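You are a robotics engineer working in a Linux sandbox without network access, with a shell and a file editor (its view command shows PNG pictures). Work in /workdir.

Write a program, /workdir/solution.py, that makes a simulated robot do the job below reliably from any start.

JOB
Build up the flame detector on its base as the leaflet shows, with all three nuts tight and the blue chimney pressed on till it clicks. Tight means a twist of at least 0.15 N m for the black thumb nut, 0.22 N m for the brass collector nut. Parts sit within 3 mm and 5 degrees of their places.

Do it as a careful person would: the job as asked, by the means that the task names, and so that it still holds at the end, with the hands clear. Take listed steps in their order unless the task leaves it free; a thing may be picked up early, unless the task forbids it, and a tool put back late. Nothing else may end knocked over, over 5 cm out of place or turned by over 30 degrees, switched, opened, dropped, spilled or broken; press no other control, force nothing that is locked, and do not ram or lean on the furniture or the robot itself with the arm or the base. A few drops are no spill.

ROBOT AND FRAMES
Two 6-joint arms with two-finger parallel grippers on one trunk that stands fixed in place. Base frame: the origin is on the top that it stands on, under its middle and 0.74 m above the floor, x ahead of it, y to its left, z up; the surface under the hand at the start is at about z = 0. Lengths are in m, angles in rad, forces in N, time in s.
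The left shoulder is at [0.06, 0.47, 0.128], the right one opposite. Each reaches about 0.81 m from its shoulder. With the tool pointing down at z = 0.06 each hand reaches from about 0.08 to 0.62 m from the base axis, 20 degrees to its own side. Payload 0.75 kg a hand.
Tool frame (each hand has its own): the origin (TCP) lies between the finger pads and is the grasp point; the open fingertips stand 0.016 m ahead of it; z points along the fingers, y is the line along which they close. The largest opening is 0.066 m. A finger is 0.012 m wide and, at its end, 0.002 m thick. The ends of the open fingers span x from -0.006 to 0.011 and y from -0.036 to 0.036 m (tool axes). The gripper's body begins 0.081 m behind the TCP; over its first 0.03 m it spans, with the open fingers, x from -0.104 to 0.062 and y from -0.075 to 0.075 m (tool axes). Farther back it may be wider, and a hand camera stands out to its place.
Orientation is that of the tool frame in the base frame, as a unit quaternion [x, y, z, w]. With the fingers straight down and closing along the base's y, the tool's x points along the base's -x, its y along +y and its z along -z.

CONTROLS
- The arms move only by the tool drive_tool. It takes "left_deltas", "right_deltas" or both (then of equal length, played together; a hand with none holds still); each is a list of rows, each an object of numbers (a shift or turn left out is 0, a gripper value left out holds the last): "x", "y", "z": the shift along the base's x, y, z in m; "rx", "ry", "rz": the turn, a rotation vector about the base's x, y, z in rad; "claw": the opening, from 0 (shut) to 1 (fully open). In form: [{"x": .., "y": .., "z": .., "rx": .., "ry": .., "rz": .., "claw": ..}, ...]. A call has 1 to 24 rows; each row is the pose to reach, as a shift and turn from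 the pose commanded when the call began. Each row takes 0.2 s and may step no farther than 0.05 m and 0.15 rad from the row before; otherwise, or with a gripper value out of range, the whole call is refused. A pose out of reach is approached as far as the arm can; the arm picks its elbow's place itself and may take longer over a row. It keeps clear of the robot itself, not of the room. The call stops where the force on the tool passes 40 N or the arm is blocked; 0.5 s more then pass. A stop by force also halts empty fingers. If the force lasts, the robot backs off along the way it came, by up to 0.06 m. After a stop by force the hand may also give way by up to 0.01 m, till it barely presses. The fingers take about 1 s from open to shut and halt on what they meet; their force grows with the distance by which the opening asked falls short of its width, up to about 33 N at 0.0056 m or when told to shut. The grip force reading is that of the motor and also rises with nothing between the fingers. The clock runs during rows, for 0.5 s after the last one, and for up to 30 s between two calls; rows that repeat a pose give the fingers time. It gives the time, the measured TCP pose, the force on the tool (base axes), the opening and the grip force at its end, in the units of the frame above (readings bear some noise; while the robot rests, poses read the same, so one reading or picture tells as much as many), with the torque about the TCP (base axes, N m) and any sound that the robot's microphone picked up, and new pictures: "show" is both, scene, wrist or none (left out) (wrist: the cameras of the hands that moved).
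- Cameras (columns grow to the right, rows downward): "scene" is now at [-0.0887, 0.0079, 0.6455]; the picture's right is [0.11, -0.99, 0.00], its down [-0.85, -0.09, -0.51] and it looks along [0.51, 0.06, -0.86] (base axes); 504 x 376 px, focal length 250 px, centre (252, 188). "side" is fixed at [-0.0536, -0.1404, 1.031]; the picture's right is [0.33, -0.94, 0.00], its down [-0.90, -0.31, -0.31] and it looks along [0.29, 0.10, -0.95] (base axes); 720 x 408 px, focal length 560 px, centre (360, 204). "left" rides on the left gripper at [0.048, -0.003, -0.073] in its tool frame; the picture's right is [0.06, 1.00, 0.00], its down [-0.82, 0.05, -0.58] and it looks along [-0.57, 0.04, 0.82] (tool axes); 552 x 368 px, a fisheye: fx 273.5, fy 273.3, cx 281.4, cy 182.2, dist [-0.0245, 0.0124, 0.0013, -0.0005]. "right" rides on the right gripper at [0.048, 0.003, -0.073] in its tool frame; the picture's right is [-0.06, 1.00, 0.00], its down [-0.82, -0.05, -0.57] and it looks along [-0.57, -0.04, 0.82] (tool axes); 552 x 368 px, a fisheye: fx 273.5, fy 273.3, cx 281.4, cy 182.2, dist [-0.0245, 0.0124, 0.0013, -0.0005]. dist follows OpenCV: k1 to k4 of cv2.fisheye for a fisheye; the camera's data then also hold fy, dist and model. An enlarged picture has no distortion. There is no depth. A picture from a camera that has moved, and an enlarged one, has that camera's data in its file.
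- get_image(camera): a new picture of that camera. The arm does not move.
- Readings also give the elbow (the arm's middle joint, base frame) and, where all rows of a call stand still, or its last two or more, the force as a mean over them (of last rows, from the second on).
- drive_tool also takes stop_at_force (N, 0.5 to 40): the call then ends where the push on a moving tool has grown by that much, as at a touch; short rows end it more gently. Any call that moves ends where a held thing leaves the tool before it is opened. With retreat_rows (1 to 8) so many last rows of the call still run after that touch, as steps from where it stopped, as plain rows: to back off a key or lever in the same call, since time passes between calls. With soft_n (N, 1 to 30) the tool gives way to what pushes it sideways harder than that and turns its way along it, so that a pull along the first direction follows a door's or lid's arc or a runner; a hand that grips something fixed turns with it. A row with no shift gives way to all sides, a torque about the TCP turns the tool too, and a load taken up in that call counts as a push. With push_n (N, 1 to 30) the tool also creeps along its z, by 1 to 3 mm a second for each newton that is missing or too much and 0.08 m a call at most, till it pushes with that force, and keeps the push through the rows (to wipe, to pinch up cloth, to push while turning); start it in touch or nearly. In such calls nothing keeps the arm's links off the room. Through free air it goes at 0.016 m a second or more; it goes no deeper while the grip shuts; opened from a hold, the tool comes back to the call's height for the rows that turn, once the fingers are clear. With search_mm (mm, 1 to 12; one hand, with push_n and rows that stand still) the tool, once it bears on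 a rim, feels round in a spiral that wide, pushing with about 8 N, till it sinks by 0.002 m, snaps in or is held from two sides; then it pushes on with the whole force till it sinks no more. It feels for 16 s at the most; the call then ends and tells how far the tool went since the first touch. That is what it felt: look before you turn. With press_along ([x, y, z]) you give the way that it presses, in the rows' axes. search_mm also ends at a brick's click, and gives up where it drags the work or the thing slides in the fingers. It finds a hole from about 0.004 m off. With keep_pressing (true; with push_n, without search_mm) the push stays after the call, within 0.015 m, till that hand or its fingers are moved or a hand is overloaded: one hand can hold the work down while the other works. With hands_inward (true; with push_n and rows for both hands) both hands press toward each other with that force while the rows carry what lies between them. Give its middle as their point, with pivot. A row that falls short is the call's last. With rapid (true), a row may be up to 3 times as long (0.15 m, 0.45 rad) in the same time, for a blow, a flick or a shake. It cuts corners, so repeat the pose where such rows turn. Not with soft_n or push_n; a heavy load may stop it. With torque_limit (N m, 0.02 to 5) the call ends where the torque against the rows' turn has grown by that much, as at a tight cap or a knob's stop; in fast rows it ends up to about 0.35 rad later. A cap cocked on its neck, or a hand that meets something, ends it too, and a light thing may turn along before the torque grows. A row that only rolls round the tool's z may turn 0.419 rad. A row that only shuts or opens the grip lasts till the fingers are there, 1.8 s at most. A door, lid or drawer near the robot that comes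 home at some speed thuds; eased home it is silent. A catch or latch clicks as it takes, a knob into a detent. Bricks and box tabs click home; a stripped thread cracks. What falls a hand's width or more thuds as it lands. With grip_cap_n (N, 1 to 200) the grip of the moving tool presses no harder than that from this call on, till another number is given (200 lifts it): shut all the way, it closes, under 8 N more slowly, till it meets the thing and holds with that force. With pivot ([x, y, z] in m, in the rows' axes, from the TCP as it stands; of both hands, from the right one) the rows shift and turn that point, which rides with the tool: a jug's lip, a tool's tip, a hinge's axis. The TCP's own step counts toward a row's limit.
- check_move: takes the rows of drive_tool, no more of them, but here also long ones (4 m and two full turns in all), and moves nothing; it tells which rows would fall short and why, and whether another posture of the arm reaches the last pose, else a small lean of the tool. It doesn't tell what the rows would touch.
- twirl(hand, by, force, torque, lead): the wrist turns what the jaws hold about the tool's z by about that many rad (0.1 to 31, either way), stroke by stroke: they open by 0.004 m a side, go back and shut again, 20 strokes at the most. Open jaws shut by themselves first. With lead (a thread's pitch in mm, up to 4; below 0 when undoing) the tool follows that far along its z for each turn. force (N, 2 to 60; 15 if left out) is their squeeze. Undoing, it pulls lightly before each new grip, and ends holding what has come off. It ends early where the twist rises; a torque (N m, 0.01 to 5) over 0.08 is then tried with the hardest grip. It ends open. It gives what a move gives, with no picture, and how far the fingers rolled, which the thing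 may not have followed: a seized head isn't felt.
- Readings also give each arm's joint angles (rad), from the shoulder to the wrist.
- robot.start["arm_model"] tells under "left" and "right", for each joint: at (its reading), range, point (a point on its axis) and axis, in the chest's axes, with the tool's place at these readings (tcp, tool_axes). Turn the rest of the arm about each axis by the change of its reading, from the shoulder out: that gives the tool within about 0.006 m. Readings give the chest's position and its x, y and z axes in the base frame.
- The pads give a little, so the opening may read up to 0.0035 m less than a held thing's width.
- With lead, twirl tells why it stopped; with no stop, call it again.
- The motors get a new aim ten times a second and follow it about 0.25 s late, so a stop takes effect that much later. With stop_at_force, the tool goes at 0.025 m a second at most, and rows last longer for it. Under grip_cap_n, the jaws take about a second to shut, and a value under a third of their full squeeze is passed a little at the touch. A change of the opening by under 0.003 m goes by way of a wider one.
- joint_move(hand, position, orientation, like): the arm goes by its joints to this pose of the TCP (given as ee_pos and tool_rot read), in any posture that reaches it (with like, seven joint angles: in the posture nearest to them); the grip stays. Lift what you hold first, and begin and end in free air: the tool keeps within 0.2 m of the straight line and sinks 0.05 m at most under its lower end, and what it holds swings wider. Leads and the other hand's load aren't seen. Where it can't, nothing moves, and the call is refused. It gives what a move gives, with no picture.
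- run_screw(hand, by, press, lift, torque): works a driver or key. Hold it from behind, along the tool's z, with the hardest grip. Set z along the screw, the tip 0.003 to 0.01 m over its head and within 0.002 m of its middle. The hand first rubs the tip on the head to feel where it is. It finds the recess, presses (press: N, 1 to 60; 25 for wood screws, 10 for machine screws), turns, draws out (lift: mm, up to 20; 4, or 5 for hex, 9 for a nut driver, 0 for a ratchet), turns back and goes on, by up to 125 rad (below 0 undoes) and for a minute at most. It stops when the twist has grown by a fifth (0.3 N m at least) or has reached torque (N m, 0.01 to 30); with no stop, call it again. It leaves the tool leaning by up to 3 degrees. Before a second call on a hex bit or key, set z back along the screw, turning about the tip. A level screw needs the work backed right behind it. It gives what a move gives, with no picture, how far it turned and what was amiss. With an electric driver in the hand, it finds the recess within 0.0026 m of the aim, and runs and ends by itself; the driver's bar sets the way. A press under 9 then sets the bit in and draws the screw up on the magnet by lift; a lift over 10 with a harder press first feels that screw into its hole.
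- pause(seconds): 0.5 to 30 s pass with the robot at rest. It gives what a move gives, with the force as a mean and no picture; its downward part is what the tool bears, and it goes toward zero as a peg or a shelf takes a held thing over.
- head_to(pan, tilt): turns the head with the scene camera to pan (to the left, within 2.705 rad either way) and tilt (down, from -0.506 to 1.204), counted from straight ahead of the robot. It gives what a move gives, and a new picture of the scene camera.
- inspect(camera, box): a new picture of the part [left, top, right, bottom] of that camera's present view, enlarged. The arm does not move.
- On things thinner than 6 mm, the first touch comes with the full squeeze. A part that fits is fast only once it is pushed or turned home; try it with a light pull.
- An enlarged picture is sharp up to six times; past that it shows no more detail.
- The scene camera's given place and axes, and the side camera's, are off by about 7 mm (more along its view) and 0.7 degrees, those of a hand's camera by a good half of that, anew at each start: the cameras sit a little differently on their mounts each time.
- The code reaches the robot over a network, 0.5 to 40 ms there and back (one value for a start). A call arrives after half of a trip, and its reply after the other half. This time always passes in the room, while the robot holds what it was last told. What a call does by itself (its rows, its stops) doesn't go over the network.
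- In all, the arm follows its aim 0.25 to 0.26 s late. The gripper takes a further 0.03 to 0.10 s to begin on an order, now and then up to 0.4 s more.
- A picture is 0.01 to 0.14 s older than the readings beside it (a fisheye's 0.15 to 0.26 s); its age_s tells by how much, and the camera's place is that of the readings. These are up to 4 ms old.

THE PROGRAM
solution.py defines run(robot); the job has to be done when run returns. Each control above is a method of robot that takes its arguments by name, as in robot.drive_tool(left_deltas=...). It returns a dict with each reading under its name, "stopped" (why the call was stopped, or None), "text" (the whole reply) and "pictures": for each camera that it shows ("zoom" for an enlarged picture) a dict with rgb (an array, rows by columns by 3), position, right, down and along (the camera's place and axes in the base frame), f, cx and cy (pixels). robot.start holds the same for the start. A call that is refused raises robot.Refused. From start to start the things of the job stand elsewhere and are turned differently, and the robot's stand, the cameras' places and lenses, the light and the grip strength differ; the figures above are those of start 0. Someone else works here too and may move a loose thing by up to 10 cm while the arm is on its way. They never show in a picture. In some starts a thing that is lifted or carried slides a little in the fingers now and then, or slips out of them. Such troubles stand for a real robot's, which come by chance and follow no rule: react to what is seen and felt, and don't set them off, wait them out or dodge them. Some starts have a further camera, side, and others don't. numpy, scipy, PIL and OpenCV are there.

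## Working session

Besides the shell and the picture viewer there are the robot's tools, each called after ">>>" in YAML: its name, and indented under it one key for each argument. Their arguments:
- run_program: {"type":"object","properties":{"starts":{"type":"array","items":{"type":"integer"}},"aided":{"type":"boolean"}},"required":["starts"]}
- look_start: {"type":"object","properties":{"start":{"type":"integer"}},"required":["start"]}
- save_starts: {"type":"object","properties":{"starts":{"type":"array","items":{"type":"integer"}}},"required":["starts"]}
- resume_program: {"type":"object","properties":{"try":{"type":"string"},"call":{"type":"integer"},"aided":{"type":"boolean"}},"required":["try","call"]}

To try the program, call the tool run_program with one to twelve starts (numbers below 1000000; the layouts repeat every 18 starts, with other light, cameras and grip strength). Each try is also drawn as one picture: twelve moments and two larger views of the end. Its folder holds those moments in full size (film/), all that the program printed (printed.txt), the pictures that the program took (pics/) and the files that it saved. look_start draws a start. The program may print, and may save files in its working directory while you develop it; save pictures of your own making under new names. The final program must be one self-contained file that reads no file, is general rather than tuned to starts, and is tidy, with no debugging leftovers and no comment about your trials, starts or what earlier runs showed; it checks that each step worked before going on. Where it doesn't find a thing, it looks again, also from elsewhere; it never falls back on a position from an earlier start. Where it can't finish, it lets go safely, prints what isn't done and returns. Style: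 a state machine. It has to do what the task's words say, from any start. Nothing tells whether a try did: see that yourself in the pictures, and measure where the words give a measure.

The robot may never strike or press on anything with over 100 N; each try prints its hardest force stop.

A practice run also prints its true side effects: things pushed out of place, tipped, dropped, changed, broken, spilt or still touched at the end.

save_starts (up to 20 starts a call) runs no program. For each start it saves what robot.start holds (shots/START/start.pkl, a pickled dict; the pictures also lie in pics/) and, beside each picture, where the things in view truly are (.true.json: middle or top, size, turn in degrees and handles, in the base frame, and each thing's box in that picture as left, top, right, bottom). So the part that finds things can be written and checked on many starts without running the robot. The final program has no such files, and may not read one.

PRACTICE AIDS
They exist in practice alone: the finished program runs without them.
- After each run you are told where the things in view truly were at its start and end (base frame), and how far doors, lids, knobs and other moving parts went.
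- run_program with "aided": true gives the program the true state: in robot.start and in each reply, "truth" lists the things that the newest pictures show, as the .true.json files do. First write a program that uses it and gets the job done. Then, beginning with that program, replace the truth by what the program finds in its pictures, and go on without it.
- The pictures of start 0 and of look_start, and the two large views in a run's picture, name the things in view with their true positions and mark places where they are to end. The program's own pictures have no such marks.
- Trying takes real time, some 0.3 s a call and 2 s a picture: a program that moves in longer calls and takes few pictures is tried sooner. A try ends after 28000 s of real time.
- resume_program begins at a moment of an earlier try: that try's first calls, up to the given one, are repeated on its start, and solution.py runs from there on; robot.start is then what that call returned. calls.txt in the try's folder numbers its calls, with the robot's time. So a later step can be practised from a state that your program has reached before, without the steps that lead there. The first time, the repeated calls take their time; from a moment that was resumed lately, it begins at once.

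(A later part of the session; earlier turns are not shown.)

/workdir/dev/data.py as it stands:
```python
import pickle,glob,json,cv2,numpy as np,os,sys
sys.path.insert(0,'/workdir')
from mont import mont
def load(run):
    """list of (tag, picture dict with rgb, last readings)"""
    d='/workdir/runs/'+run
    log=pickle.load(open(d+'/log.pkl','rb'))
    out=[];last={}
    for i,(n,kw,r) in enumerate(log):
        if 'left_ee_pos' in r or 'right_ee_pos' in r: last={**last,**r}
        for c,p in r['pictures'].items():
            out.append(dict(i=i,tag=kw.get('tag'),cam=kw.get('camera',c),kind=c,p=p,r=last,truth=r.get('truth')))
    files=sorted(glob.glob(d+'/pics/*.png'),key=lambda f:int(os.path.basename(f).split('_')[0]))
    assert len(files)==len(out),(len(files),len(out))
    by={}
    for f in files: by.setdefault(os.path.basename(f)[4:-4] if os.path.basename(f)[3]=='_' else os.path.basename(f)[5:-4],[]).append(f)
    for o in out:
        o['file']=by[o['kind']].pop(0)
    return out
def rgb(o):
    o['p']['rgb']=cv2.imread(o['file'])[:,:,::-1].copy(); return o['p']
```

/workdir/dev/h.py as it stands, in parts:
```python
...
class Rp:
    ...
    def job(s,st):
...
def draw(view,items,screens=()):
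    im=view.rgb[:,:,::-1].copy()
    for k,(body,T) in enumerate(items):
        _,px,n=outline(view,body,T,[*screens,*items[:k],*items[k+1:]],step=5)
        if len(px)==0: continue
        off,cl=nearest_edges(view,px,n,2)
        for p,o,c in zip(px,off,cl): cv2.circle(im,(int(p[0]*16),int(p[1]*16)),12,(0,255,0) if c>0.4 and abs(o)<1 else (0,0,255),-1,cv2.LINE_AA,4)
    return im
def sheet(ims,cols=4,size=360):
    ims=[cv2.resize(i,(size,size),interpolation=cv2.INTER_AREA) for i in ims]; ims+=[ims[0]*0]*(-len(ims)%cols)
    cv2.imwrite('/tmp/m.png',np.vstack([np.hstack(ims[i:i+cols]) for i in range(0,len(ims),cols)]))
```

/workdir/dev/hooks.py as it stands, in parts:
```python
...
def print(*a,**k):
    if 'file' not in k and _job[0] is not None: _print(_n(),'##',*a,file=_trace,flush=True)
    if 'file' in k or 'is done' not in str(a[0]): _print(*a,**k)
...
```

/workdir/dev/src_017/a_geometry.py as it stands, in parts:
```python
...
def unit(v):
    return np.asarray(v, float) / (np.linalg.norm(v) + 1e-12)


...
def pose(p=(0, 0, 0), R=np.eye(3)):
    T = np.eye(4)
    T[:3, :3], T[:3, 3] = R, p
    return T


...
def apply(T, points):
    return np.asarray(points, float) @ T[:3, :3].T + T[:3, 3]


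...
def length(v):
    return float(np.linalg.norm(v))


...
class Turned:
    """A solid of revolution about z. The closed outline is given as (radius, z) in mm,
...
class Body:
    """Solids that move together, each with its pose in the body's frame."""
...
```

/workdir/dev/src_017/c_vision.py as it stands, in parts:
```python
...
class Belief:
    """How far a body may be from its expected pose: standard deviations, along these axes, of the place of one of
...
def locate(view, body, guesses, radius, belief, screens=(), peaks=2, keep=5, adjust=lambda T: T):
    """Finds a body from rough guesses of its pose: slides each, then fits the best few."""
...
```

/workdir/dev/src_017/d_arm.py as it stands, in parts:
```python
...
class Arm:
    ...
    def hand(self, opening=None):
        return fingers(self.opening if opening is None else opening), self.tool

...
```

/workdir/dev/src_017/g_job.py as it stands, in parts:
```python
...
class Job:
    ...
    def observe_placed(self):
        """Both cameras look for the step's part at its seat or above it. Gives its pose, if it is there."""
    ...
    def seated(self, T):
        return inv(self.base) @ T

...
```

View /tmp/a.png

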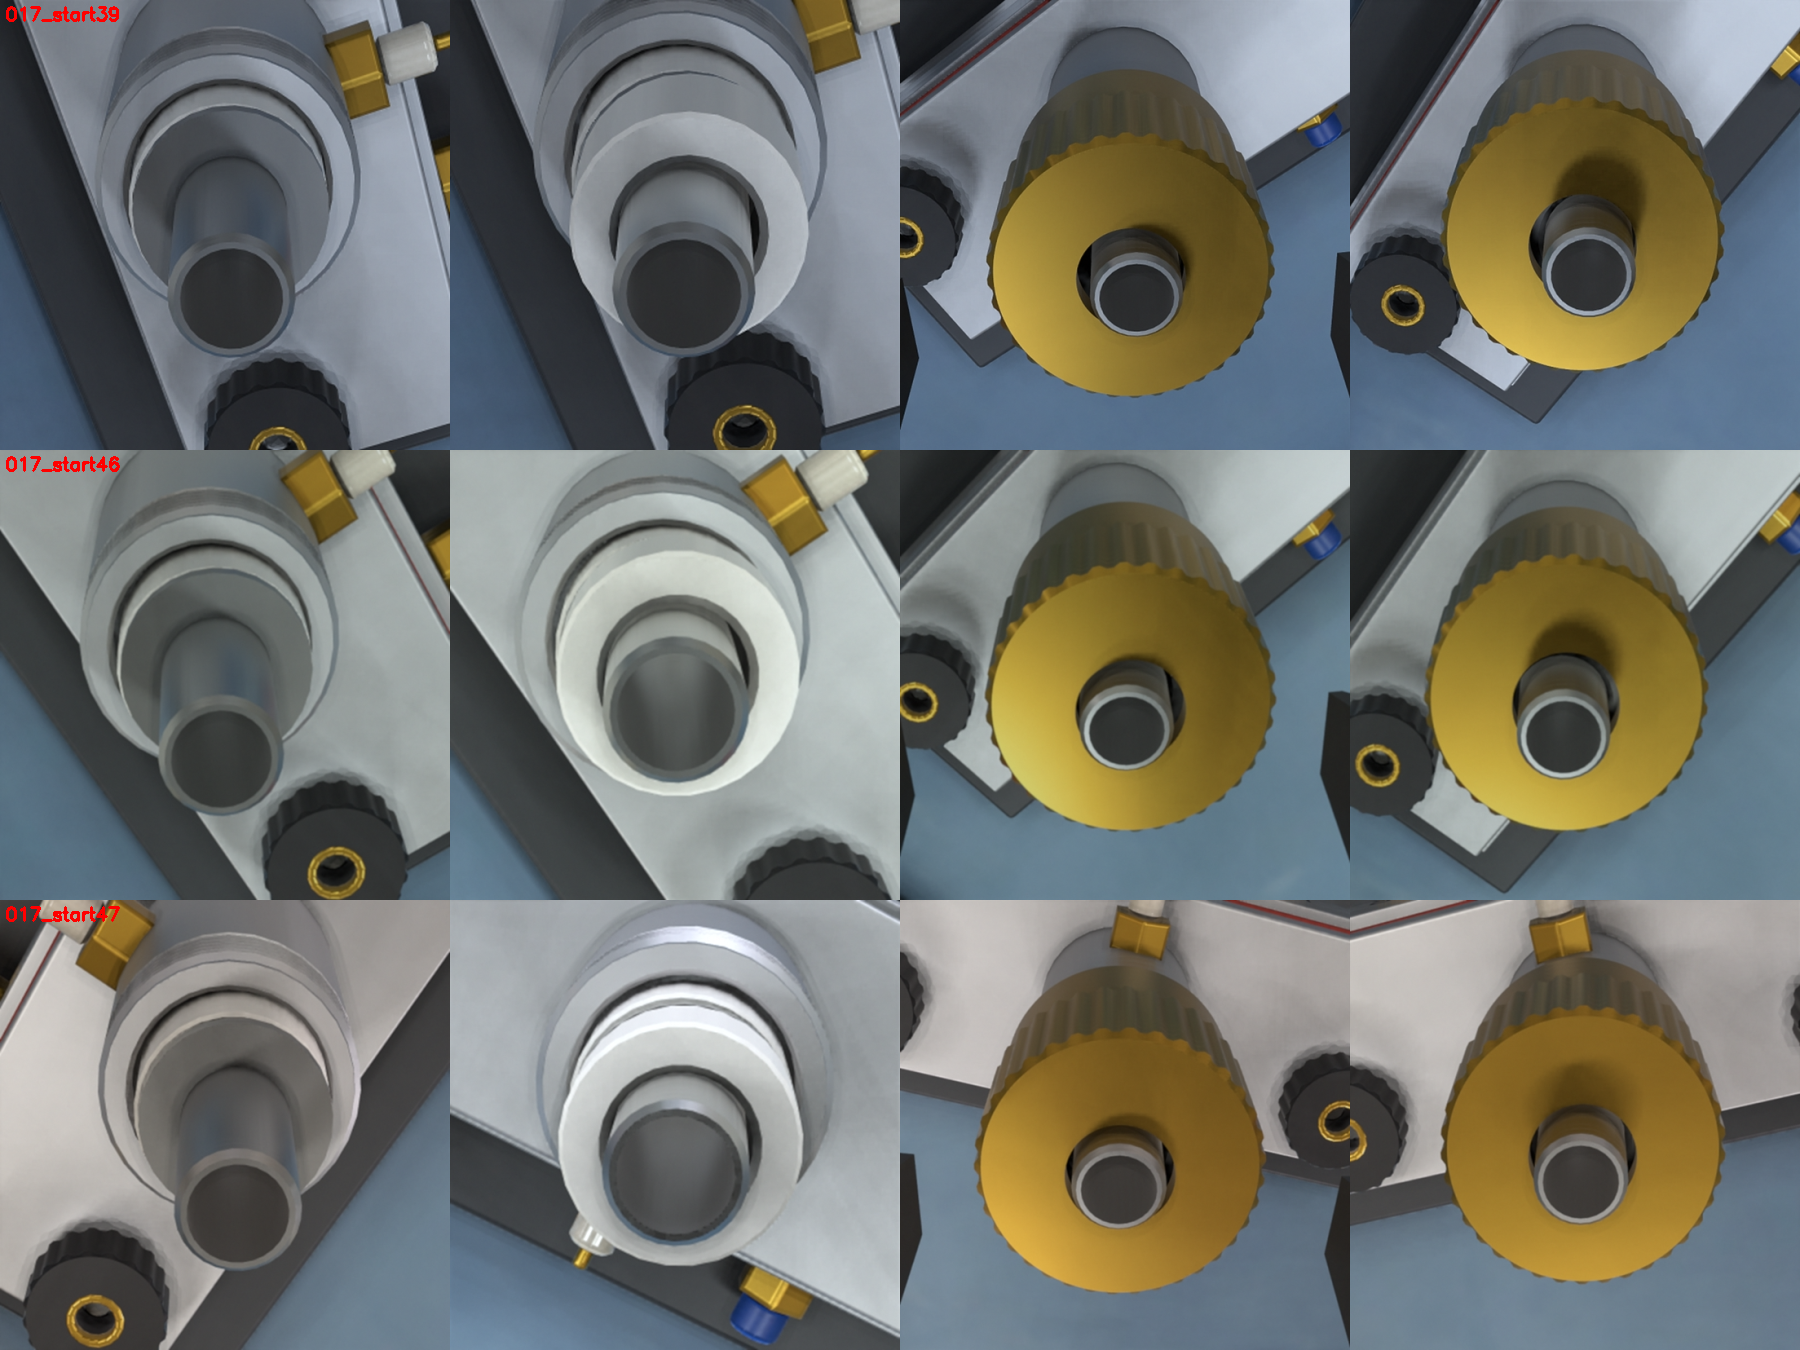

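```bash
cd /workdir && cat dev/h.py dev/lib.py dev/resume.py; cat src/a_geometry.py
```

```text
"""harness: rebuilds a Job at a state dumped by the hooks"""
exec(open('/workdir/dev/lib.py').read())
sys.path.insert(0,'/workdir/dev')
from data import load
class Rp:
    class Refused(Exception): pass
    def __init__(s,run):
        s.run=run; s.LOG=pickle.load(open(f'/workdir/runs/{run}/log.pkl','rb')); s.FILES={(o['i'],o['kind']):o['file'] for o in load(run)}; s.i=0; s.start=s.reply(0)
        s.states=pickle.load(open(f'/workdir/runs/{run}/states.pkl','rb'))
    def reply(s,i):
        r=dict(s.LOG[i][2]); r['pictures']={c:dict(p,rgb=cv2.imread(s.FILES[i,c])[:,:,::-1].copy()) for c,p in r['pictures'].items()}; return r
    def inspect(s,camera,box):
        c=[]; i=s.i+1
        while i<len(s.LOG) and s.LOG[i][0]=='inspect':
            if s.LOG[i][1]['camera']==camera: c.append(i)
            i+=1
        s.end=max(c); return s.reply(min(c,key=lambda i:np.abs(np.array(s.LOG[i][1]['box'])-box).sum()))
    def job(s,st):
        j=Job(s); s.i=st['i']; th=lambda t:None if t is None else Thing(KINDS[t[0]],t[1].copy(),t[2]); w=j.world
        for a,d in zip(j.arms,st['arms']): a.__dict__.update(d)
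        if st['side']=='right': j.arm,j.other=j.other,j.arm
        j.link,j.base,w.base,j.held,j.fast,j.tries,j.calibrated=st['link'] if st['link'].ndim==1 else apply(st['link'],st['wbase'][:3,3])-st['wbase'][:3,3],st['base'],st['wbase'],st['held'],st['fast'],st['tries'],True
        w.fitted=[th(t) for t in st['fitted']]; w.loose=[th(t) for t in st['loose']]; j.thing=th(st['thing'])
        for t in w.loose:
            if j.thing and t.kind is j.thing.kind and np.allclose(t.T,j.thing.T): j.thing=t
        w.boards=[(HOUSING_BOARD if h else COLLECTOR_BOARD,T) for h,T in st['boards']]; w.backdrop=Backdrop(*st['backdrop']); j.scene.correction=st['corr']; return j
    def at(s,i,what):
        return min([st for st in s.states if st['what'].startswith(what) and st['i']<=i],key=lambda st:i-st['i'])
    def truth(s,name,near,i=None):
        for i in range(i or s.end,-1,-1):
            p=[t for t in s.LOG[i][2].get('truth') or [] if t['name']==name]
            if p: t=min(p,key=lambda t:length(np.array(t['centre'])-near)); return np.array(t['centre']),t['yaw'],t['tilt']
def draw(view,items,screens=()):
    im=view.rgb[:,:,::-1].copy()
    for k,(body,T) in enumerate(items):
        _,px,n=outline(view,body,T,[*screens,*items[:k],*items[k+1:]],step=5)
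        if len(px)==0: continue
        off,cl=nearest_edges(view,px,n,2)
        for p,o,c in zip(px,off,cl): cv2.circle(im,(int(p[0]*16),int(p[1]*16)),12,(0,255,0) if c>0.4 and abs(o)<1 else (0,0,255),-1,cv2.LINE_AA,4)
    return im
def sheet(ims,cols=4,size=360):
    ims=[cv2.resize(i,(size,size),interpolation=cv2.INTER_AREA) for i in ims]; ims+=[ims[0]*0]*(-len(ims)%cols)
    cv2.imwrite('/tmp/m.png',np.vstack([np.hstack(ims[i:i+cols]) for i in range(0,len(ims),cols)]))
import glob,pickle,json,time,sys
src=''.join(open(f).read() for f in sorted(glob.glob('/workdir/src/[a-g]_*.py')))
exec(compile(src,'SRC','exec'))
open('/tmp/SRC.py','w').write(src)
import linecache; linecache.cache['SRC']=(len(src),None,src.splitlines(True),'SRC')
np.set_printoptions(precision=1,suppress=True,linewidth=250)
KINDS={k.name:k for k in (JET,GASKET,HOUSING,THUMB_NUT,INSULATOR,TUBE,BRASS_NUT,CHIMNEY)}
class Fake:
    def __init__(s,n): s.start=pickle.load(open(f'/workdir/shots/{n}/start.pkl','rb'))
def truth_of(n):
    out={}
    for f in glob.glob(f'/workdir/shots/{n}/pics/*.true.json'):
        d=json.load(open(f))
        for t in (d if isinstance(d,list) else d['things']): out[t['name'],tuple(t.get('centre',()))]=t
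    return list(out.values())
def world_of(truth,arms,rng=None):
    w=World(arms); tall=[]
    for t in truth:
        c=np.array(t['centre']); R=about_z((t.get('yaw',0)+90)*DEG)
        if t['name']=='detector base': w.base=pose([*c[:2],0.004],R)
        elif t['name'] in KINDS:
            k=KINDS[t['name']]
            if t['tilt']>2: R=about_z(rng.uniform(0,6.3))@about_y(t['tilt']*DEG) if not k.keyed else R@about_y(t['tilt']*DEG)
            w.loose.append(Thing(k,pose(c-R@k.middle,R)))
        elif 'board' in t['name']: w.boards.append((HOUSING_BOARD if 'housing' in t['name'] else COLLECTOR_BOARD,pose([*c[:2],0],R)))
        elif t['name'] in('detector leaflet','white laundry tub'):
            a,b=t['size'][1]/2,t['size'][0]/2
            tall.append((grid(np.arange(-a,a,0.01),np.arange(-b,b,0.01),[0])@R.T+c)[:,:2])
    P=np.vstack(tall); ys=np.arange(-0.6,0.6,0.005); w.backdrop=Backdrop(ys,[P[abs(P[:,1]-y)<0.012,0].min(initial=1) for y in ys]); return w

import pickle
class _Resumed:
    """robot whose start is the original one (for arm model and lens)"""
    def __init__(s,robot,folder):
        s._r=robot; st=pickle.load(open(f'/workdir/runs/{folder}/log.pkl','rb'))[0][2]
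        for c,p in st['pictures'].items(): p['rgb']=np.zeros((368,552,3) if c in('left','right') else (376,504,3),np.uint8)
        s.start=st
    def __getattr__(s,n): return getattr(s._r,n)
"""Builds up the flame detector on its base, in the order of the leaflet.

The head's camera finds the base and the loose parts by fitting models of them to the edges in its pictures. For each
step one hand takes the part, while both hands' cameras guide it to its place and then check how it sits. Nuts are
turned down stroke by stroke until their twist is felt, and the chimney is pressed until it clicks. The state machine
is the class Job, at the end.
"""

import re
from contextlib import suppress
from copy import copy
from functools import lru_cache
from itertools import chain

import cv2
import numpy as np
from scipy.linalg import block_diag
from scipy.ndimage import median_filter
from scipy.optimize import least_squares
from scipy.spatial import ConvexHull, KDTree
from scipy.spatial.transform import Rotation

MM = 0.001
DEG = np.pi / 180
X, Y, Z = np.eye(3)


# ---------------------------------------------------------------------------
# Poses (4 x 4 matrices)
# ---------------------------------------------------------------------------

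def unit(v):
    return np.asarray(v, float) / (np.linalg.norm(v) + 1e-12)


def rot(vector):
    return Rotation.from_rotvec(np.array(vector, float)).as_matrix()


def rotvec(R):
    return Rotation.from_matrix(R).as_rotvec()


def pose(p=(0, 0, 0), R=np.eye(3)):
    T = np.eye(4)
    T[:3, :3], T[:3, 3] = R, p
    return T


def inv(T):
    return pose(-T[:3, :3].T @ T[:3, 3], T[:3, :3].T)


def apply(T, points):
    return np.asarray(points, float) @ T[:3, :3].T + T[:3, 3]


def shifted(T, shift):
    return pose(T[:3, 3] + shift, T[:3, :3])


def nudged(T, step):
    """T shifted by step[:3] and turned about its own origin by step[3:]."""
    return pose(T[:3, 3] + step[:3], rot(step[3:]) @ T[:3, :3])


def gap(T, goal):
    """The step that takes T to goal."""
    return np.r_[goal[:3, 3] - T[:3, 3], rotvec(goal[:3, :3] @ T[:3, :3].T)]


def angle(a, b):
    return np.arctan2(np.linalg.norm(np.cross(a, b)), np.dot(a, b))


def swing(a, b):
    """The shortest rotation that turns direction a into direction b."""
    axis = np.cross(unit(a), unit(b))
    if np.linalg.norm(axis) < 1e-6:
        axis = np.cross(a, [0.6, 0.8, 0.01])
    return rot(unit(axis) * angle(a, b))


def wrap(a):
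    return (a + np.pi) % (2 * np.pi) - np.pi


def heading(v):
    return np.arctan2(v[1], v[0])


def level(direction):
    return np.array([np.cos(direction), np.sin(direction), 0.0])


def about_z(a):
    return np.array([[np.cos(a), -np.sin(a), 0], [np.sin(a), np.cos(a), 0], [0, 0, 1]])


def about_y(a):
    return np.array([[np.cos(a), 0, np.sin(a)], [0, 1, 0], [-np.sin(a), 0, np.cos(a)]])


def all_round(count):
    return np.arange(count) * 2 * np.pi / count


def grid(*axes):
    return np.stack(np.meshgrid(*axes), -1).reshape(-1, len(axes)).astype(float)


def length(v):
    return float(np.linalg.norm(v))


def levelled(T, z):
    return pose([T[0, 3], T[1, 3], z], about_z(heading(T[:3, 0])))


# ---------------------------------------------------------------------------
# Solids: each gives the edges that an eye would see, what it hides and how far points are from it
# ---------------------------------------------------------------------------

def segment(a, b, spacing):
    count = max(1, int(np.linalg.norm(b - a) / spacing))
    along = (np.arange(count)[:, None] + 0.5) / count
    return a + along * (b - a), np.tile(unit(b - a), (count, 1))


def circle(centre, radius, spacing):
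    count = max(8, int(2 * np.pi * radius / spacing))
    a = (np.arange(count) + 0.5) * 2 * np.pi / count
    c, s, o = np.cos(a), np.sin(a), np.zeros(count)
    return centre + radius * np.c_[c, s, o], np.c_[-s, c, o]


def joined(pieces):
    pieces = pieces or [(np.zeros((0, 3)), np.zeros((0, 3)))]
    return np.vstack([p for p, _ in pieces]), np.vstack([d for _, d in pieces])


class Turned:
    """A solid of revolution about z. The closed outline is given as (radius, z) in mm,
    anticlockwise; a third entry marks a corner that shows no edge."""

    def __init__(self, outline):
        self.outline = np.array([corner[:2] for corner in outline], float) * MM
        self.sharp = [len(corner) == 2 and corner[0] > 0 for corner in outline]
        radius, heights = self.outline[:, 0].max(), self.outline[:, 1]
        self.corners = grid([-radius, radius], [-radius, radius], [heights.min(), heights.max()])

    def edges(self, eye, spacing):
        pieces = [circle(z * Z, r, spacing) for (r, z), sharp in zip(self.outline, self.sharp) if sharp]
        reach, towards = np.hypot(eye[0], eye[1]), heading(eye)
        for (r0, z0), (r1, z1) in zip(self.outline, np.roll(self.outline, -1, 0)):
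            if z1 - z0 < 1.5 * MM or min(r0, r1) == 0:
                continue
            radius_at_eye = r0 + (r1 - r0) * (eye[2] - z0) / (z1 - z0)
            if abs(radius_at_eye) < reach:
                for side in (-1, 1):
                    out = level(towards + side * np.arccos(radius_at_eye / reach))
                    pieces.append(segment(r0 * out + z0 * Z, r1 * out + z1 * Z, spacing))
        return joined(pieces)

    def hides(self, points, eye):
        ray = eye - points
        ray /= np.linalg.norm(ray, axis=1)[:, None]
        ray[:, 2] += 1e-9
        (r0, z0), (r1, z1) = self.outline.T, np.roll(self.outline, -1, 0).T
        px, py, pz, dx, dy, dz = [v[:, None] for v in (*points.T, *ray.T)]
        flat, near = np.abs(z1 - z0) < 1e-7, 0.35 * MM
        t = (z0[flat] - pz) / dz
        r = np.hypot(px + t * dx, py + t * dy)
        hit = ((t > near) & (r > np.minimum(r0, r1)[flat]) & (r < np.maximum(r0, r1)[flat])).any(1)
        r0, z0, r1, z1 = r0[~flat], z0[~flat], r1[~flat], z1[~flat]
        slope = (r1 - r0) / (z1 - z0)
        here = r0 + slope * (pz - z0)
        a = dx ** 2 + dy ** 2 - (slope * dz) ** 2 + 1e-12
        b = px * dx + py * dy - here * slope * dz
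        disc = b ** 2 - a * (px ** 2 + py ** 2 - here ** 2)
        for side in (-1, 1):
            t = (-b + side * np.sqrt(np.maximum(disc, 0))) / a
            z = pz + t * dz
            hit |= ((disc > 1e-12) & (t > near) & (z > np.minimum(z0, z1)) & (z < np.maximum(z0, z1))).any(1)
        return hit

    def distance(self, points):
        (r0, z0), (r1, z1) = self.outline.T, np.roll(self.outline, -1, 0).T
        rising = z1 > z0
        out = np.hypot(points[:, :1], points[:, 1:2]) - np.maximum(r0, r1)[rising]
        beyond = np.maximum(z0[rising] - points[:, 2:], points[:, 2:] - z1[rising])
        return (np.hypot(out.clip(0), beyond.clip(0)) + np.maximum(out, beyond).clip(None, 0)).min(1)


class Convex:
    """A solid bounded by planes: normals . x <= limits."""

    def crossed(self, points, rays, shrink):
        speed = rays @ self.normals.T + 1e-15
        t = (self.limits - shrink - points @ self.normals.T) / speed
        return np.where(speed < 0, t, 0).max(1).clip(0) < np.where(speed > 0, t, 1).min(1).clip(None, 1)

    def distance(self, points):
        return (points @ self.normals.T - self.limits).max(1)


class Prism(Convex):
    """A convex polygon (anticlockwise, mm) drawn out along z, with through holes (x, y, radius)."""

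    def __init__(self, corners, bottom, top, holes=(), foot_shows=True):
        self.plan = np.array(corners, float) * MM
        self.bottom, self.top, self.foot_shows = bottom * MM, top * MM, foot_shows
        self.corners = np.array([(*corner, z) for corner in self.plan for z in (self.bottom, self.top)])
        self.holes = np.array(holes, float).reshape(-1, 3) * MM
        side = np.roll(self.plan, -1, 0) - self.plan
        out = np.c_[side[:, 1], -side[:, 0], np.zeros(len(side))] / np.linalg.norm(side, axis=1)[:, None]
        self.normals = np.vstack([out, Z, -Z])
        self.limits = np.r_[(out[:, :2] * self.plan).sum(1), self.top, -self.bottom]

    def edges(self, eye, spacing):
        pieces = []
        for a, b in zip(self.plan, np.roll(self.plan, -1, 0)):
            pieces.append(segment(np.r_[a, self.top], np.r_[b, self.top], spacing))
            if self.foot_shows or eye[2] < self.bottom:
                pieces.append(segment(np.r_[a, self.bottom], np.r_[b, self.bottom], spacing))
            if self.top - self.bottom > 3 * MM:
                pieces.append(segment(np.r_[a, self.bottom], np.r_[a, self.top], spacing))
        face = self.top if eye[2] > self.top else self.bottom
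        pieces += [circle(np.array([x, y, face]), r, spacing / 2) for x, y, r in self.holes]
        return joined(pieces)

    def hides(self, points, eye):
        ray = eye - points
        hit = self.crossed(points, ray, 0.05 * MM)
        ends = [points[:, :2] + ray[:, :2] * np.maximum((z - points[:, 2:]) / (ray[:, 2:] + 1e-12), 0)
                for z in (self.bottom, self.top)]
        for x, y, r in self.holes:
            hit &= np.maximum(*[np.hypot(e[:, 0] - x, e[:, 1] - y) for e in ends]) > r + 0.02 * MM
        return hit


class Hull(Convex):
    """The convex hull of corners (mm), with the edges between the given pairs of them."""

    def __init__(self, corners, pairs=()):
        self.corners, self.pairs = np.array(corners, float) * MM, pairs
        faces = ConvexHull(self.corners).equations
        self.normals, self.limits = faces[:, :3], -faces[:, 3]

    def edges(self, eye, spacing):
        return joined([segment(self.corners[a], self.corners[b], spacing) for a, b in self.pairs])

    def hides(self, points, eye):
        return self.crossed(points, eye - points, 0.2 * MM)


def rectangle(x0, x1, y0, y1):
    return [(x0, y0), (x1, y0), (x1, y1), (x0, y1)]


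def hexagon(radius):
    return [radius * level(k * np.pi / 3)[:2] for k in range(6)]


def cylinder(radius, bottom, top):
    return Turned([(0, bottom), (radius, bottom), (radius, top), (0, top)])


class Body:
    """Solids that move together, each with its pose in the body's frame."""

    def __init__(self, *members):
        self.members = [m if isinstance(m, tuple) else (m, np.eye(4)) for m in members]
        self.corners = np.vstack([apply(T, solid.corners) for solid, T in self.members])

    def edges(self, eye, spacing):
        pieces = []
        for solid, T in self.members:
            points, directions = solid.edges(apply(inv(T), eye), spacing)
            pieces.append((apply(T, points), directions @ T[:3, :3].T))
        return joined(pieces)

    def hides(self, points, eye):
        hit = np.zeros(len(points), bool)
        for solid, T in self.members:
            back = inv(T)
            hit |= solid.hides(apply(back, points), apply(back, eye))
        return hit

    def distance(self, points):
        return np.min([solid.distance(apply(inv(T), points)) for solid, T in self.members], axis=0)


class Screen:
    """A solid that hides what lies behind it but whose own edges are not used."""

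    def __init__(self, solid):
        self.hides, self.distance, self.corners = solid.hides, solid.distance, solid.corners

    def edges(self, eye, spacing):
        return joined([])


def at(x=0.0, y=0.0, z=0.0, R=np.eye(3)):
    return pose(np.array([x, y, z]) * MM, R)
```

```bash
cd /workdir && cat src/e_plan.py
```

```text
# ---------------------------------------------------------------------------
# What stands on the table, and planning the hands' poses among it
# ---------------------------------------------------------------------------

ROOMY = 8 * MM
NOTHING = (np.inf, None)
SIGHTS = grid([-0.008, 0.008], [-0.008, 0.008], [0.0, 0.015])


class Backdrop:
    """What stands behind the work, known by the line where it begins on the table: it is taken to be both a wall as
    high as the tub and a board that leans back like the leaflet."""

    def __init__(self, ys=(0.0,), xs=(1.0,)):
        self.ys, self.xs, self.corners = ys, xs, grid([0.3, 1], [-0.7, 0.7], [0])

    def distance(self, points):
        beyond, z = points[:, 0] - np.interp(points[:, 1], self.ys, self.xs), points[:, 2]
        wall = np.maximum(-beyond, z - 78 * MM)
        board = np.maximum(z * np.sin(27 * DEG) - beyond * np.cos(27 * DEG), z - 0.27)
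        return np.minimum(wall, board)

    def hides(self, points, eye):
        """Whether the lines of sight to these points meet the table behind where it begins."""
        ground = eye + (points - eye) * eye[2] / np.maximum(eye[2] - points[:, 2:], 1e-3)
        return ground[:, 0] > np.interp(ground[:, 1], self.ys, self.xs) - 3 * MM


class World:
    def __init__(self, arms):
        self.base, self.fitted, self.loose, self.boards, self.backdrop = None, [], [], [], Backdrop()
        self.robot = [(POLE, np.eye(4))] + [(ARM_FOOT, pose([*arm.shoulder[:2], 0])) for arm in arms]

    def assembly(self):
        """The base with what is fitted to it, in the base's frame."""
        return Body(*BASE.members, *[(thing.kind.body, thing.T) for thing in self.fitted])

    def missing(self, kind):
        """How many parts of a kind are neither fitted nor known to lie about."""
        return sum(step.kind is kind for step in STEPS) - sum(thing.kind is kind for thing in self.fitted + self.loose)

    def fixtures(self):
        return self.boards + ([(self.assembly(), self.base)] if self.base is not None else [])

    def ground(self, point):
        """The height of what a part at this place would lie on."""
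        column = grid([point[0]], [point[1]], np.arange(52.5, 0, -1) * MM)
        inside = np.zeros(len(column), bool)
        for body, T in self.fixtures():
            if length(T[:2, 3] - point[:2]) < 0.14:
                inside |= body.distance(apply(inv(T), column)) < 0
        return column[inside, 2].max(initial=-0.5 * MM) + 0.5 * MM

    def met(self, eye, ray, height):
        """The point on a line of sight that is this high over what lies beneath it."""
        point = eye + ray * (height - eye[2]) / ray[2]
        return point + ray * self.ground(point) / ray[2]

    def hovering(self, kind, T):
        """How far a part at this pose is above what lies beneath its lowest side."""
        points = apply(T, kind.points)
        lowest = points[:, 2].min()
        return lowest - self.ground(points[points[:, 2] < lowest + 2 * MM].mean(0))

    def rested(self, kind, T, eye):
        """The pose moved along the line of sight until the part lies on something."""
        for _ in range(2):
            ray = apply(T, kind.middle) - eye
            T = shifted(T, -ray * self.hovering(kind, T) / ray[2])
        return T

    def spare(self, points, margins, without=None):
        """The least room that these points have beyond their margins."""
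        least = min(ROOMY, (np.minimum(points[:, 2], self.backdrop.distance(points)) - margins).min())
        solids = [(body, T, T[:2, 3], 0.14) for body, T in self.robot + self.fixtures()]
        solids += [(thing.kind.body, thing.T, thing.middle[:2], thing.kind.radius)
                   for thing in self.loose if thing is not without]
        for body, T, centre, radius in solids:
            near = np.hypot(*(points[:, :2] - centre).T) < radius + margins + ROOMY
            if body is not POLE:
                near &= points[:, 2] < 0.19
            if near.any():
                least = min(least, (body.distance(apply(inv(T), points[near])) - margins[near]).min())
        return least

    def room(self, T, opening, without=None, load=np.zeros((0, 3))):
        """The room that a hand has at this pose, with these points of a load in the tool frame."""
        points = np.vstack([hand_points(round(opening, 3)), load])
        return self.spare(apply(T, points), MM + 0.06 * np.linalg.norm(points - FINGERTIP * Z, axis=1), without)


def cramp(room):
    """The cost of having only this much room."""
    return np.inf if room < -3.5 * MM else (max(0, 5 * MM - room) / (4 * MM)) ** 2


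def strain(arm, T):
    """The cost of a tool pose: near the joints' limits, leaning, or with the camera looking from low down."""
    q = arm.joints(T)
    leeway, lean = arm.leeway(q), np.arccos(np.clip(-T[2, 2], -1, 1))
    if leeway < 0.08:
        return np.inf
    sight = T[2, :3] @ [0.45, 0, -0.89]
    return 5 * max(0, 0.35 - leeway) + (lean / 0.7) ** 2 + 0.04 * q[5] ** 2 + 3 * max(0, 0.5 - sight)


def cheapest(options, further, patience=np.inf):
    """Of (cost, option) pairs, the best (cost, result) once further(option) has given more cost and the result."""
    winner = NOTHING
    for tried, (cost, option) in enumerate(sorted(options, key=lambda pair: pair[0])):
        if cost >= winner[0] or (tried > patience and winner is not NOTHING):
            break
        more, result = further(option)
        if cost + more < winner[0]:
            winner = cost + more, result
    return winner


def hold_of(kind, turn, lean, depth):
    """The part's pose in the tool frame for a grasp turned about the part's axis and leaning from it."""
    return inv(pose(kind.waist, about_z(turn) @ about_y(lean) @ DOWN) @ pose([-kind.aside, 0, depth - FINGERTIP]))


def squeezed(kind, held):
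    """The pose in the tool frame that a part takes up once the pads press on it."""
    across = heading(held[1, :3])
    R = swing(held[:3, :3] @ level(across + kind.off_flat(across)), Y) @ held[:3, :3]
    return pose(apply(held, kind.waist) * [1, 0, 1] - R @ kind.waist, R)


def fitting(kind, target, held, like):
    """The tool pose that brings a held part to the target; a round part keeps the tool turned much as like is."""
    if kind.keyed:
        return target @ inv(held)
    R = like[:3, :3] @ held[:3, :3]
    return pose(target[:3, 3], swing(R[:, 2], target[:3, 2]) @ R) @ inv(held)


def on_table(kind, R):
    """The pose of a part that is turned so and touches the table, with its middle over the origin."""
    T = pose(-R @ kind.middle, R)
    return shifted(T, -apply(T, kind.points)[:, 2].min() * Z)


def layings(kind, held):
    """Ways to lay a held part on the table, upright or on its side, as (cost, tool pose, the part's pose at rest).
    A squat part may be let go short of that pose and falls the rest of the way."""
    rests = [(0, np.eye(3))]
    if not kind.keyed and not kind.two_ended:
        rests += [(8, about_y(np.pi / 2) @ about_z(side * np.pi / 2 - heading(held[1, :3]))) for side in (1, -1)]
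    for cost, R in rests:
        pointing = R @ held[2, :3]
        for short in np.array([0, 15, 28] if kind.radius < kind.width else [0]) * DEG:
            T = on_table(kind, rot(unit(np.cross(pointing, -Z)) * min(short, angle(pointing, -Z))) @ R) @ inv(held)
            if apply(T, hand_points(round(kind.width + 8 * MM, 3)))[:, 2].min() > -MM:
                yield cost + 4 * short, T, on_table(kind, R)


def nearly_from_the_top(arm, held):
    return (0, None) if angle(held[:3, 2], -Z) < 62 * DEG else NOTHING


class Grasp:
    """A way to take a part: the arm, the part's pose in its tool, the opening, and the way in from above."""

    def __init__(self, arm, thing, held, opening):
        self.arm, self.held, self.opening = arm, held, min(opening, FULL_OPENING)
        T = thing.T @ inv(held)
        self.up = unit(Z - T[:3, 1] * T[2, 1])
        self.rise = (thing.points @ self.up).max() - (apply(T, hand_points(0)[-360:]) @ self.up).min() + 4 * MM

    def tool(self, T, above=0.0):
        return shifted(T @ inv(self.held), self.up * above)


class Planner:
    def __init__(self, world, arms):
        self.world, self.arms = world, arms
        self.failures = []      # (arm, tool pose, cost) of grasps that have failed

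    def mistrust(self, arm, T):
        return sum(cost for other, U, cost in self.failures
                   if other is arm and length((T - U)[:3, 3]) < 15 * MM and np.trace(T[:3, :3].T @ U[:3, :3]) > 2.8)

    def seating(self, arm, step, held, without=None):
        """The best tool pose for letting a held part go on the assembly, with the place in the camera's sight."""
        target, assembly = self.world.base @ step.raised(step.let_go), self.world.assembly()
        poses = [target @ pose(R=about_z(turn)) @ inv(held) for turn in all_round(1 if step.kind.keyed else 24)]

        def further(T):
            above = shifted(T, (step.clear - step.let_go + 25 * MM) * Z)
            if arm.leeway(arm.joints(above)) < 0:
                return NOTHING
            eye = apply(inv(self.world.base) @ T, arm.mount[:3, 3])
            blind = assembly.hides(apply(step.raised(step.entry), SIGHTS), eye).mean()
            return cramp(self.world.room(T, step.kind.width + 8 * MM, without)) + 5 * blind, T
        return cheapest([(1.5 * strain(arm, T), T) for T in poses], further)

    def spots(self, thing):
        """Free places on the table, near the base, for putting a part down."""
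        places = grid(np.arange(0.09, 0.4, 0.02), np.arange(-0.28, 0.29, 0.02), [0.02])
        places = places[np.hypot(places[:, 0], places[:, 1]) > 0.15]
        places = places[np.argsort(np.linalg.norm(places - self.world.base[:3, 3], axis=1))]
        ring = np.array([level(a) * share for a in all_round(12) for share in (0.5, 1)]) * (thing.kind.radius + 0.02)
        found = []
        for place in places:
            points = place + ring - 12 * MM * Z
            if len(found) < 10 and all(length(place - other) > 0.05 for other in found) \
                    and self.world.spare(points, np.zeros(len(points)), thing) > 2 * MM:
                found.append(place)
        return found

    def resting(self, arm, step, thing, held, spots, known):
        """The best pose at which to let a held part go on the table, so that it is easier to fit from there."""
        options = []
        for cost, T, rest in layings(thing.kind, held):
            for number, spot in enumerate(spots):
                for turn in all_round(12):
                    there = pose(spot * [1, 1, 0], about_z(turn))
                    key = number, turn if thing.kind.keyed or rest[2, 2] < 0.5 else None
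                    options.append((cost + strain(arm, there @ T), (there @ T, key, there @ rest)))

        def further(option):
            T, key, rest = option
            cost = cramp(self.world.room(T, thing.kind.width + 8 * MM, thing))
            if cost < np.inf and key not in known:
                laid = Thing(thing.kind, rest)
                known[key] = (self.direct(step, laid, thing) if rest[2, 2] > 0.5 else
                              self.grasping(laid, nearly_from_the_top, thing))[0]
            return (cost + known[key], T) if cost < np.inf else NOTHING
        return cheapest(options, further, patience=25)

    def parting(self, arm, thing, held):
        """A pose for laying a held part on the table just as it hangs."""
        options = []
        for spot in self.spots(thing):
            for turn in all_round(12):
                T = pose(spot, about_z(turn) @ arm.tool[:3, :3])
                T = shifted(T, -apply(T, np.vstack([apply(held, thing.kind.points), hand_points(0)]))[:, 2].min() * Z)
                options.append((min(50, strain(arm, T)), T))
        return cheapest(options, lambda T: (min(20, cramp(self.world.room(T, arm.opening + 8 * MM))), T))[1]

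    def grasping(self, thing, onward, without):
        """The best grasp, counting the cost of going on with it: onward(arm, held)."""
        kind = thing.kind
        hovering = self.world.hovering(kind, thing.T)
        T = shifted(thing.T, -hovering * Z) if abs(hovering) < 4 * MM else thing.T
        start = heading(T[2, :3]) if abs(T[2, 2]) < 0.97 and not len(kind.flats) else 0.0
        options, known = [], {}
        for turn in start + all_round(24):
            off_flat = abs(kind.off_flat(turn + np.pi / 2))
            slope = abs(T[2, :3] @ level(turn + np.pi / 2))
            if off_flat > (0.01 if kind.keyed else 1) or slope > 0.7:
                continue
            for lean in np.array([0, 12, 24, 36, 48, 60, 75, 90, 110, 130, 150]) * DEG:
                for signed in {lean, -lean}:
                    for depth in kind.depths:
                        held = hold_of(kind, turn, signed, depth)
                        tool = T @ inv(held)
                        cost = 0.3 * lean + 2 * off_flat + 6 * slope + 1.5 * (kind.depths[0] / depth - 1)
                        key = signed, depth, turn if kind.keyed else 0
                        if tool[2, 2] < -0.4:
                            options += [(cost + strain(arm, tool) + self.mistrust(arm, tool), (arm, held, key))
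                                        for arm in self.arms]

        def further(option):
            arm, held, key = option
            if kind.body.distance(apply(inv(held), hand_points(round(kind.width + 3 * MM, 3)))).min() < 0.4 * MM:
                return NOTHING
            choices = []
            for narrow, play in enumerate((15 * MM, 9 * MM)):
                grasp = Grasp(arm, Thing(kind, T), held, kind.width + play)
                choices.append((cramp(self.world.room(grasp.tool(T), grasp.opening, without)) + 0.5 * narrow, grasp))
            cost, grasp = min(choices, key=lambda pair: pair[0])
            above = grasp.tool(T, grasp.rise)
            q = arm.joints(above) + arm.run_up(above)
            if cost == np.inf or arm.leeway(q) < 0:
                return NOTHING
            cost += min(3, cramp(self.world.room(arm.forward(q), grasp.opening, without)))
            if (arm, key) not in known:
                known[arm, key] = onward(arm, held)[0]
            return cost + known[arm, key], grasp
        return cheapest(options, further)

    def direct(self, step, thing, without):
        return self.grasping(thing, lambda arm, held: self.seating(arm, step, held, without), without)

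    def plan(self, step, thing):
        """The best grasp for fitting a part, or failing that for moving it to where it can be fitted from."""
        cost, grasp = self.direct(step, thing, thing)
        if thing.kind.two_ended and thing.T[2, 2] < 0.3:
            turned = Thing(thing.kind, thing.T @ thing.kind.end_over_end)
            if self.direct(step, turned, thing)[0] < cost:
                thing.T, (cost, grasp) = turned.T, self.direct(step, turned, thing)
        if grasp is None:
            spots, known = self.spots(thing), {}
            cost, grasp = self.grasping(thing, lambda arm, held: self.resting(arm, step, thing, held, spots, known),
                                        thing)
        if grasp is None:
            cost, grasp = self.grasping(thing, lambda arm, held: (30, None), thing)
        return cost, grasp

    def turning(self, step):
        """The arm, its tool's pose in the base's frame and the angle through which it can roll from there, for taking
        a part on its seat from straight above."""
        kind, options = step.kind, []
        for arm in self.arms:
            outward = arm.outward(self.world.base[:3, 3]) - heading(self.world.base[:3, 0])
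            poses = [step.seat @ inv(hold_of(kind, outward + turn, 0, kind.depths[0] + MM))
                     for turn in np.arange(150, -151, -5) * DEG]
            costs = np.array([strain(arm, self.world.base @ T) + min(9, cramp(
                self.world.room(self.world.base @ T, kind.width + 7 * MM) + 2 * MM)) for T in poses])
            for count in range(6, 31, 2) if step.twist else (0,):
                brevity = 20 / count if count else 0
                options += [(costs[k:k + count + 1].max() + brevity, (arm, poses[k], count * 5 * DEG))
                            for k in range(len(poses) - count)]
        return min(options, key=lambda pair: pair[0])[1]

    def viewpoint(self, arms, point, distance, turn=0.0, least_lean=0.0):
        """The best arm and pose for looking at a point from this far beyond the tool, turned from the plain view."""
        options = []
        for arm in arms:
            for lean in least_lean + np.array([0, 15, 30]) * DEG:
                for aside in wrap(all_round(12)):
                    R = about_z(arm.outward(point)) @ about_y(-lean) @ about_z(turn + aside) @ DOWN
                    for back in (0, 0.03, 0.06):
                        T = pose(point - R @ [-0.01, 0, distance + back], R)
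                        options.append((strain(arm, T) + abs(aside) + 20 * back, (arm, T)))
        return cheapest(options, lambda option: (cramp(self.world.room(option[1], 0.05) - 3 * MM), option))

    def route(self, arm, goal, opening, load=np.zeros((0, 3))):
        """Poses through which the hand gets over to above the goal, no higher than it must."""
        start = arm.tool
        halfway = arm.forward((arm.joints(start) + arm.joints(goal)) / 2)
        hanging = max((np.vstack([hand_points(0), load]) @ -T[2, :3]).max() for T in (start, goal))
        options = []
        for height in hanging + np.arange(0.06, 0.23, 0.02):
            ends = [shifted(T, max(0, height - T[2, 3]) * Z) for T in (start, goal)]
            detour = pose([0.21, (start[1, 3] + goal[1, 3]) / 2, max(T[2, 3] for T in ends)], halfway[:3, :3])
            options += [(10 * height, ends), (10 * height + 1, [ends[0], detour, ends[1]])]

        def further(poses):
            postures = [arm.joints(poses[0])] + [q for a, b in zip(poses, poses[1:]) for q in arm.line(a, b)]
            room = min(self.world.room(arm.forward(q), opening, None, load) for q in postures)
            return ((ROOMY - room) / (2 * MM)) ** 2 + 30 * max(0, -min(map(arm.leeway, postures))), poses
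        return [shifted(T, SLACK * Z) for T in cheapest(options, further)[1]]
```

```bash
cd /workdir && cat > dev/t_tube.py <<'E'
exec(open('/workdir/dev/h.py').read())
import re
np.set_printoptions(precision=2)
ims=[]
for run in sys.argv[1:]:
    R=Rp(run); H=[m for n,k,r in R.LOG for m in re.findall(r'heard: (.*)',r.get('text','')) if m in('snap','pop')]
    P=[s for s in R.states if s['what']=='observe_placed' and len(s['fitted'])==8]
    out=''
    for st in (P[0],P[-1]):
        j=R.job(st); keep={}
        f=Job.refine
        def g(self,own,watching,*a,**k): keep['v']=own,watching; return f(self,own,watching,*a,**k)
        j.refine=g.__get__(j)
        T=j.observe_placed()
        if T is None: out+=' NONE'; continue
        own,watching=keep['v']; tube=j.base@STEPS[6].seat
        tube=pose(T[:3,3]+T[:3,2]*((tube-T)[:3,3]@T[:3,2]),T[:3,:3])
        res=[]
        for v in (own[-1],watching[-1]):
            nut=fit([v],BRASS_NUT.body,T,Belief(1*MM,0.4*DEG),[j.arm.hand(),(TUBE.body,tube)],(6,4,3,2,2))
            U=nut.T@inv(T)@tube; sc=[j.arm.hand(),(BRASS_NUT.body,nut.T),(HOUSING.body,j.base@STEPS[2].seat)]
            top=Body(Turned([(4.8,55,0),(6,55,0),(6,64.2),(5.4,65),(4.8,65)]))
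            fd=locate(v,top,[U],1.5*MM,Belief(np.array([1,1,0.05])*MM,0.05*DEG,point=65*MM*Z),sc)
            e=apply(fd.T,65*MM*Z)-apply(U,65*MM*Z); along=unit((v.eye-U[:3,3])*[1,1,0]); cross=np.cross(Z,along)
            res.append((e@cross/MM,e@along/MM,fd.support,nut.support,e[:2]/MM))
            if st is P[-1] and v is own[-1]: ims.append(draw(v,[(BRASS_NUT.body,nut.T),(top,fd.T)],[j.arm.hand()]))
        out+=' | h %.1f own cross %5.2f along %5.2f (%.2f %.2f) %s  wat %5.2f %s'%(j.seated(T)[2,3]/MM,*res[0],res[1][0],res[1][4])
    print(run,H[-1:],'%.2f'%length(res[0][4]),out,flush=True)
sheet(ims[:6],3,552)
E
python3 dev/t_tube.py 017_start{36,37,38,39,40,41,46,47,48} 016_start{24,25,26,27,31,32,33,34,35} | sort -k3,3
```

```text
017_start36 ['snap'] 0.18  | h 90.6 own cross -0.02 along  0.41 (0.84 0.76) [ 0.25 -0.33]  wat -0.10 [-0.31  0.9 ] | h 86.4 own cross  0.06 along -0.17 (0.84 0.75) [ 0.18 -0.06]  wat  0.26 [ 0.25 -0.08]
016_start32 ['snap'] 0.31  | h 90.5 own cross -0.19 along  0.36 (0.78 0.63) [-0.28 -0.29]  wat  0.32 [-0.11 -0.5 ] | h 85.9 own cross -0.01 along  0.31 (0.83 0.73) [-0.3   0.07]  wat -0.23 [-0.4  -0.39]
017_start48 ['snap'] 0.35  | h 90.2 own cross  0.28 along  0.47 (0.79 0.70) [0.18 0.52]  wat -0.19 [-0.09  0.29] | h 86.1 own cross -0.35 along -0.02 (0.86 0.76) [0.02 0.35]  wat -0.03 [-0.02  0.04]
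017_start47 ['snap'] 0.37  | h 90.4 own cross  0.39 along  0.28 (0.71 0.64) [-0.46 -0.12]  wat -0.23 [-0.37 -0.33] | h 86.2 own cross  0.20 along  0.31 (0.82 0.72) [-0.35 -0.12]  wat -0.23 [-0.36 -0.32]
016_start35 ['snap'] 0.38  | h 90.7 own cross  0.26 along  0.38 (0.72 0.61) [-0.09 -0.46]  wat  0.12 [-0.25  0.25] | h 85.3 own cross  0.26 along  0.28 (0.74 0.76) [-0.31 -0.23]  wat  0.14 [-0.06 -0.57]
017_start41 ['snap'] 0.44  | h 90.0 own cross  0.03 along -0.14 (0.66 0.70) [ 0.08 -0.12]  wat -0.11 [0.03 0.22] | h 85.7 own cross -0.19 along  0.40 (0.81 0.67) [ 0.08 -0.44]  wat  1.63 [-1.72 -0.09]
016_start33 ['pop'] 0.55  | h 89.8 own cross  0.17 along  1.33 (0.71 0.74) [-1.34  0.05]  wat  1.40 [-1.34 -0.42] | h 85.3 own cross -0.49 along -0.26 (0.62 0.63) [-0.55 -0.09]  wat  0.70 [-0.64 -0.28]
017_start37 ['snap'] 0.57  | h 92.1 own cross  0.19 along -0.49 (0.66 0.60) [0.47 0.22]  wat -0.12 [0.09 0.11] | h 85.3 own cross  0.43 along  0.37 (0.68 0.69) [0.57 0.03]  wat -0.42 [0.36 0.25]
017_start46 ['pop'] 0.64  | h 90.6 own cross -0.62 along  0.61 (0.83 0.74) [0.   0.87]  wat -0.22 [-0.38 -0.28] | h 86.0 own cross  0.38 along -0.51 (0.76 0.67) [-0.05  0.63]  wat -0.17 [-0.04  0.58]
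016_start27 ['pop'] 0.66  | h 91.0 own cross -0.77 along -0.11 (0.88 0.68) [-0.67 -0.4 ]  wat  0.75 [-0.73 -0.19] | h 86.2 own cross  0.51 along  0.42 (0.86 0.75) [-0.59 -0.29]  wat -0.38 [-0.46 -0.17]
016_start25 ['pop'] 0.68  | h 93.7 own cross  0.96 along -0.48 (0.73 0.69) [0.86 0.65]  wat -0.73 [0.79 0.04] | h 86.1 own cross  0.37 along -0.57 (0.81 0.78) [ 0.58 -0.35]  wat  0.80 [ 0.57 -0.74]
017_start38 ['pop'] 0.70  | h 90.0 own cross  0.17 along  0.80 (0.73 0.66) [-0.46 -0.68]  wat  0.27 [-0.16 -0.28] | h 85.1 own cross  0.49 along  0.50 (0.72 0.77) [-0.5  -0.48]  wat  0.08 [-0.1  -0.48]
016_start34 ['pop'] 0.79  | h 91.0 own cross  0.31 along -0.60 (0.86 0.74) [-0.59 -0.33]  wat -0.36 [-0.38  0.01] | h 86.2 own cross  0.41 along  0.67 (0.89 0.71) [-0.67 -0.42]  wat -0.45 [-0.48 -0.02]
017_start39 ['pop'] 0.81  | h 90.9 own cross -0.27 along  0.70 (0.76 0.63) [-0.7  -0.26]  wat  0.73 [-1.    0.76] | h 86.3 own cross -0.80 along -0.12 (0.89 0.68) [-0.72 -0.37]  wat  2.32 [-2.54  0.33]
016_start26 ['pop'] 0.84  | h 90.6 own cross -0.26 along  0.83 (0.85 0.79) [-0.85  0.2 ]  wat  0.72 [-0.66 -0.3 ] | h 86.1 own cross  0.01 along  0.84 (0.78 0.72) [-0.83  0.16]  wat -0.77 [-0.54  0.78]
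016_start31 ['pop'] 0.92  | h 90.4 own cross  0.20 along  0.93 (0.78 0.68) [-0.52 -0.8 ]  wat  2.12 [-1.85 -1.04] | h 86.0 own cross  0.62 along  0.68 (0.84 0.72) [-0.58 -0.71]  wat -0.19 [-0.29 -0.24]
017_start40 ['pop'] 0.96  | h 90.1 own cross -0.22 along  0.84 (0.72 0.68) [-0.77 -0.39]  wat  0.55 [-0.57 -0.08] | h 85.2 own cross -0.21 along  0.94 (0.79 0.78) [-0.9   0.34]  wat -0.66 [-0.69  0.05]
016_start24 ['pop'] 0.97  | h 91.2 own cross -0.91 along  0.06 (0.86 0.63) [-0.91  0.01]  wat  2.17 [-2.   -0.83] | h 85.4 own cross -0.94 along -0.23 (0.64 0.70) [-0.83 -0.5 ]  wat  1.26 [-1.13 -0.58]
```

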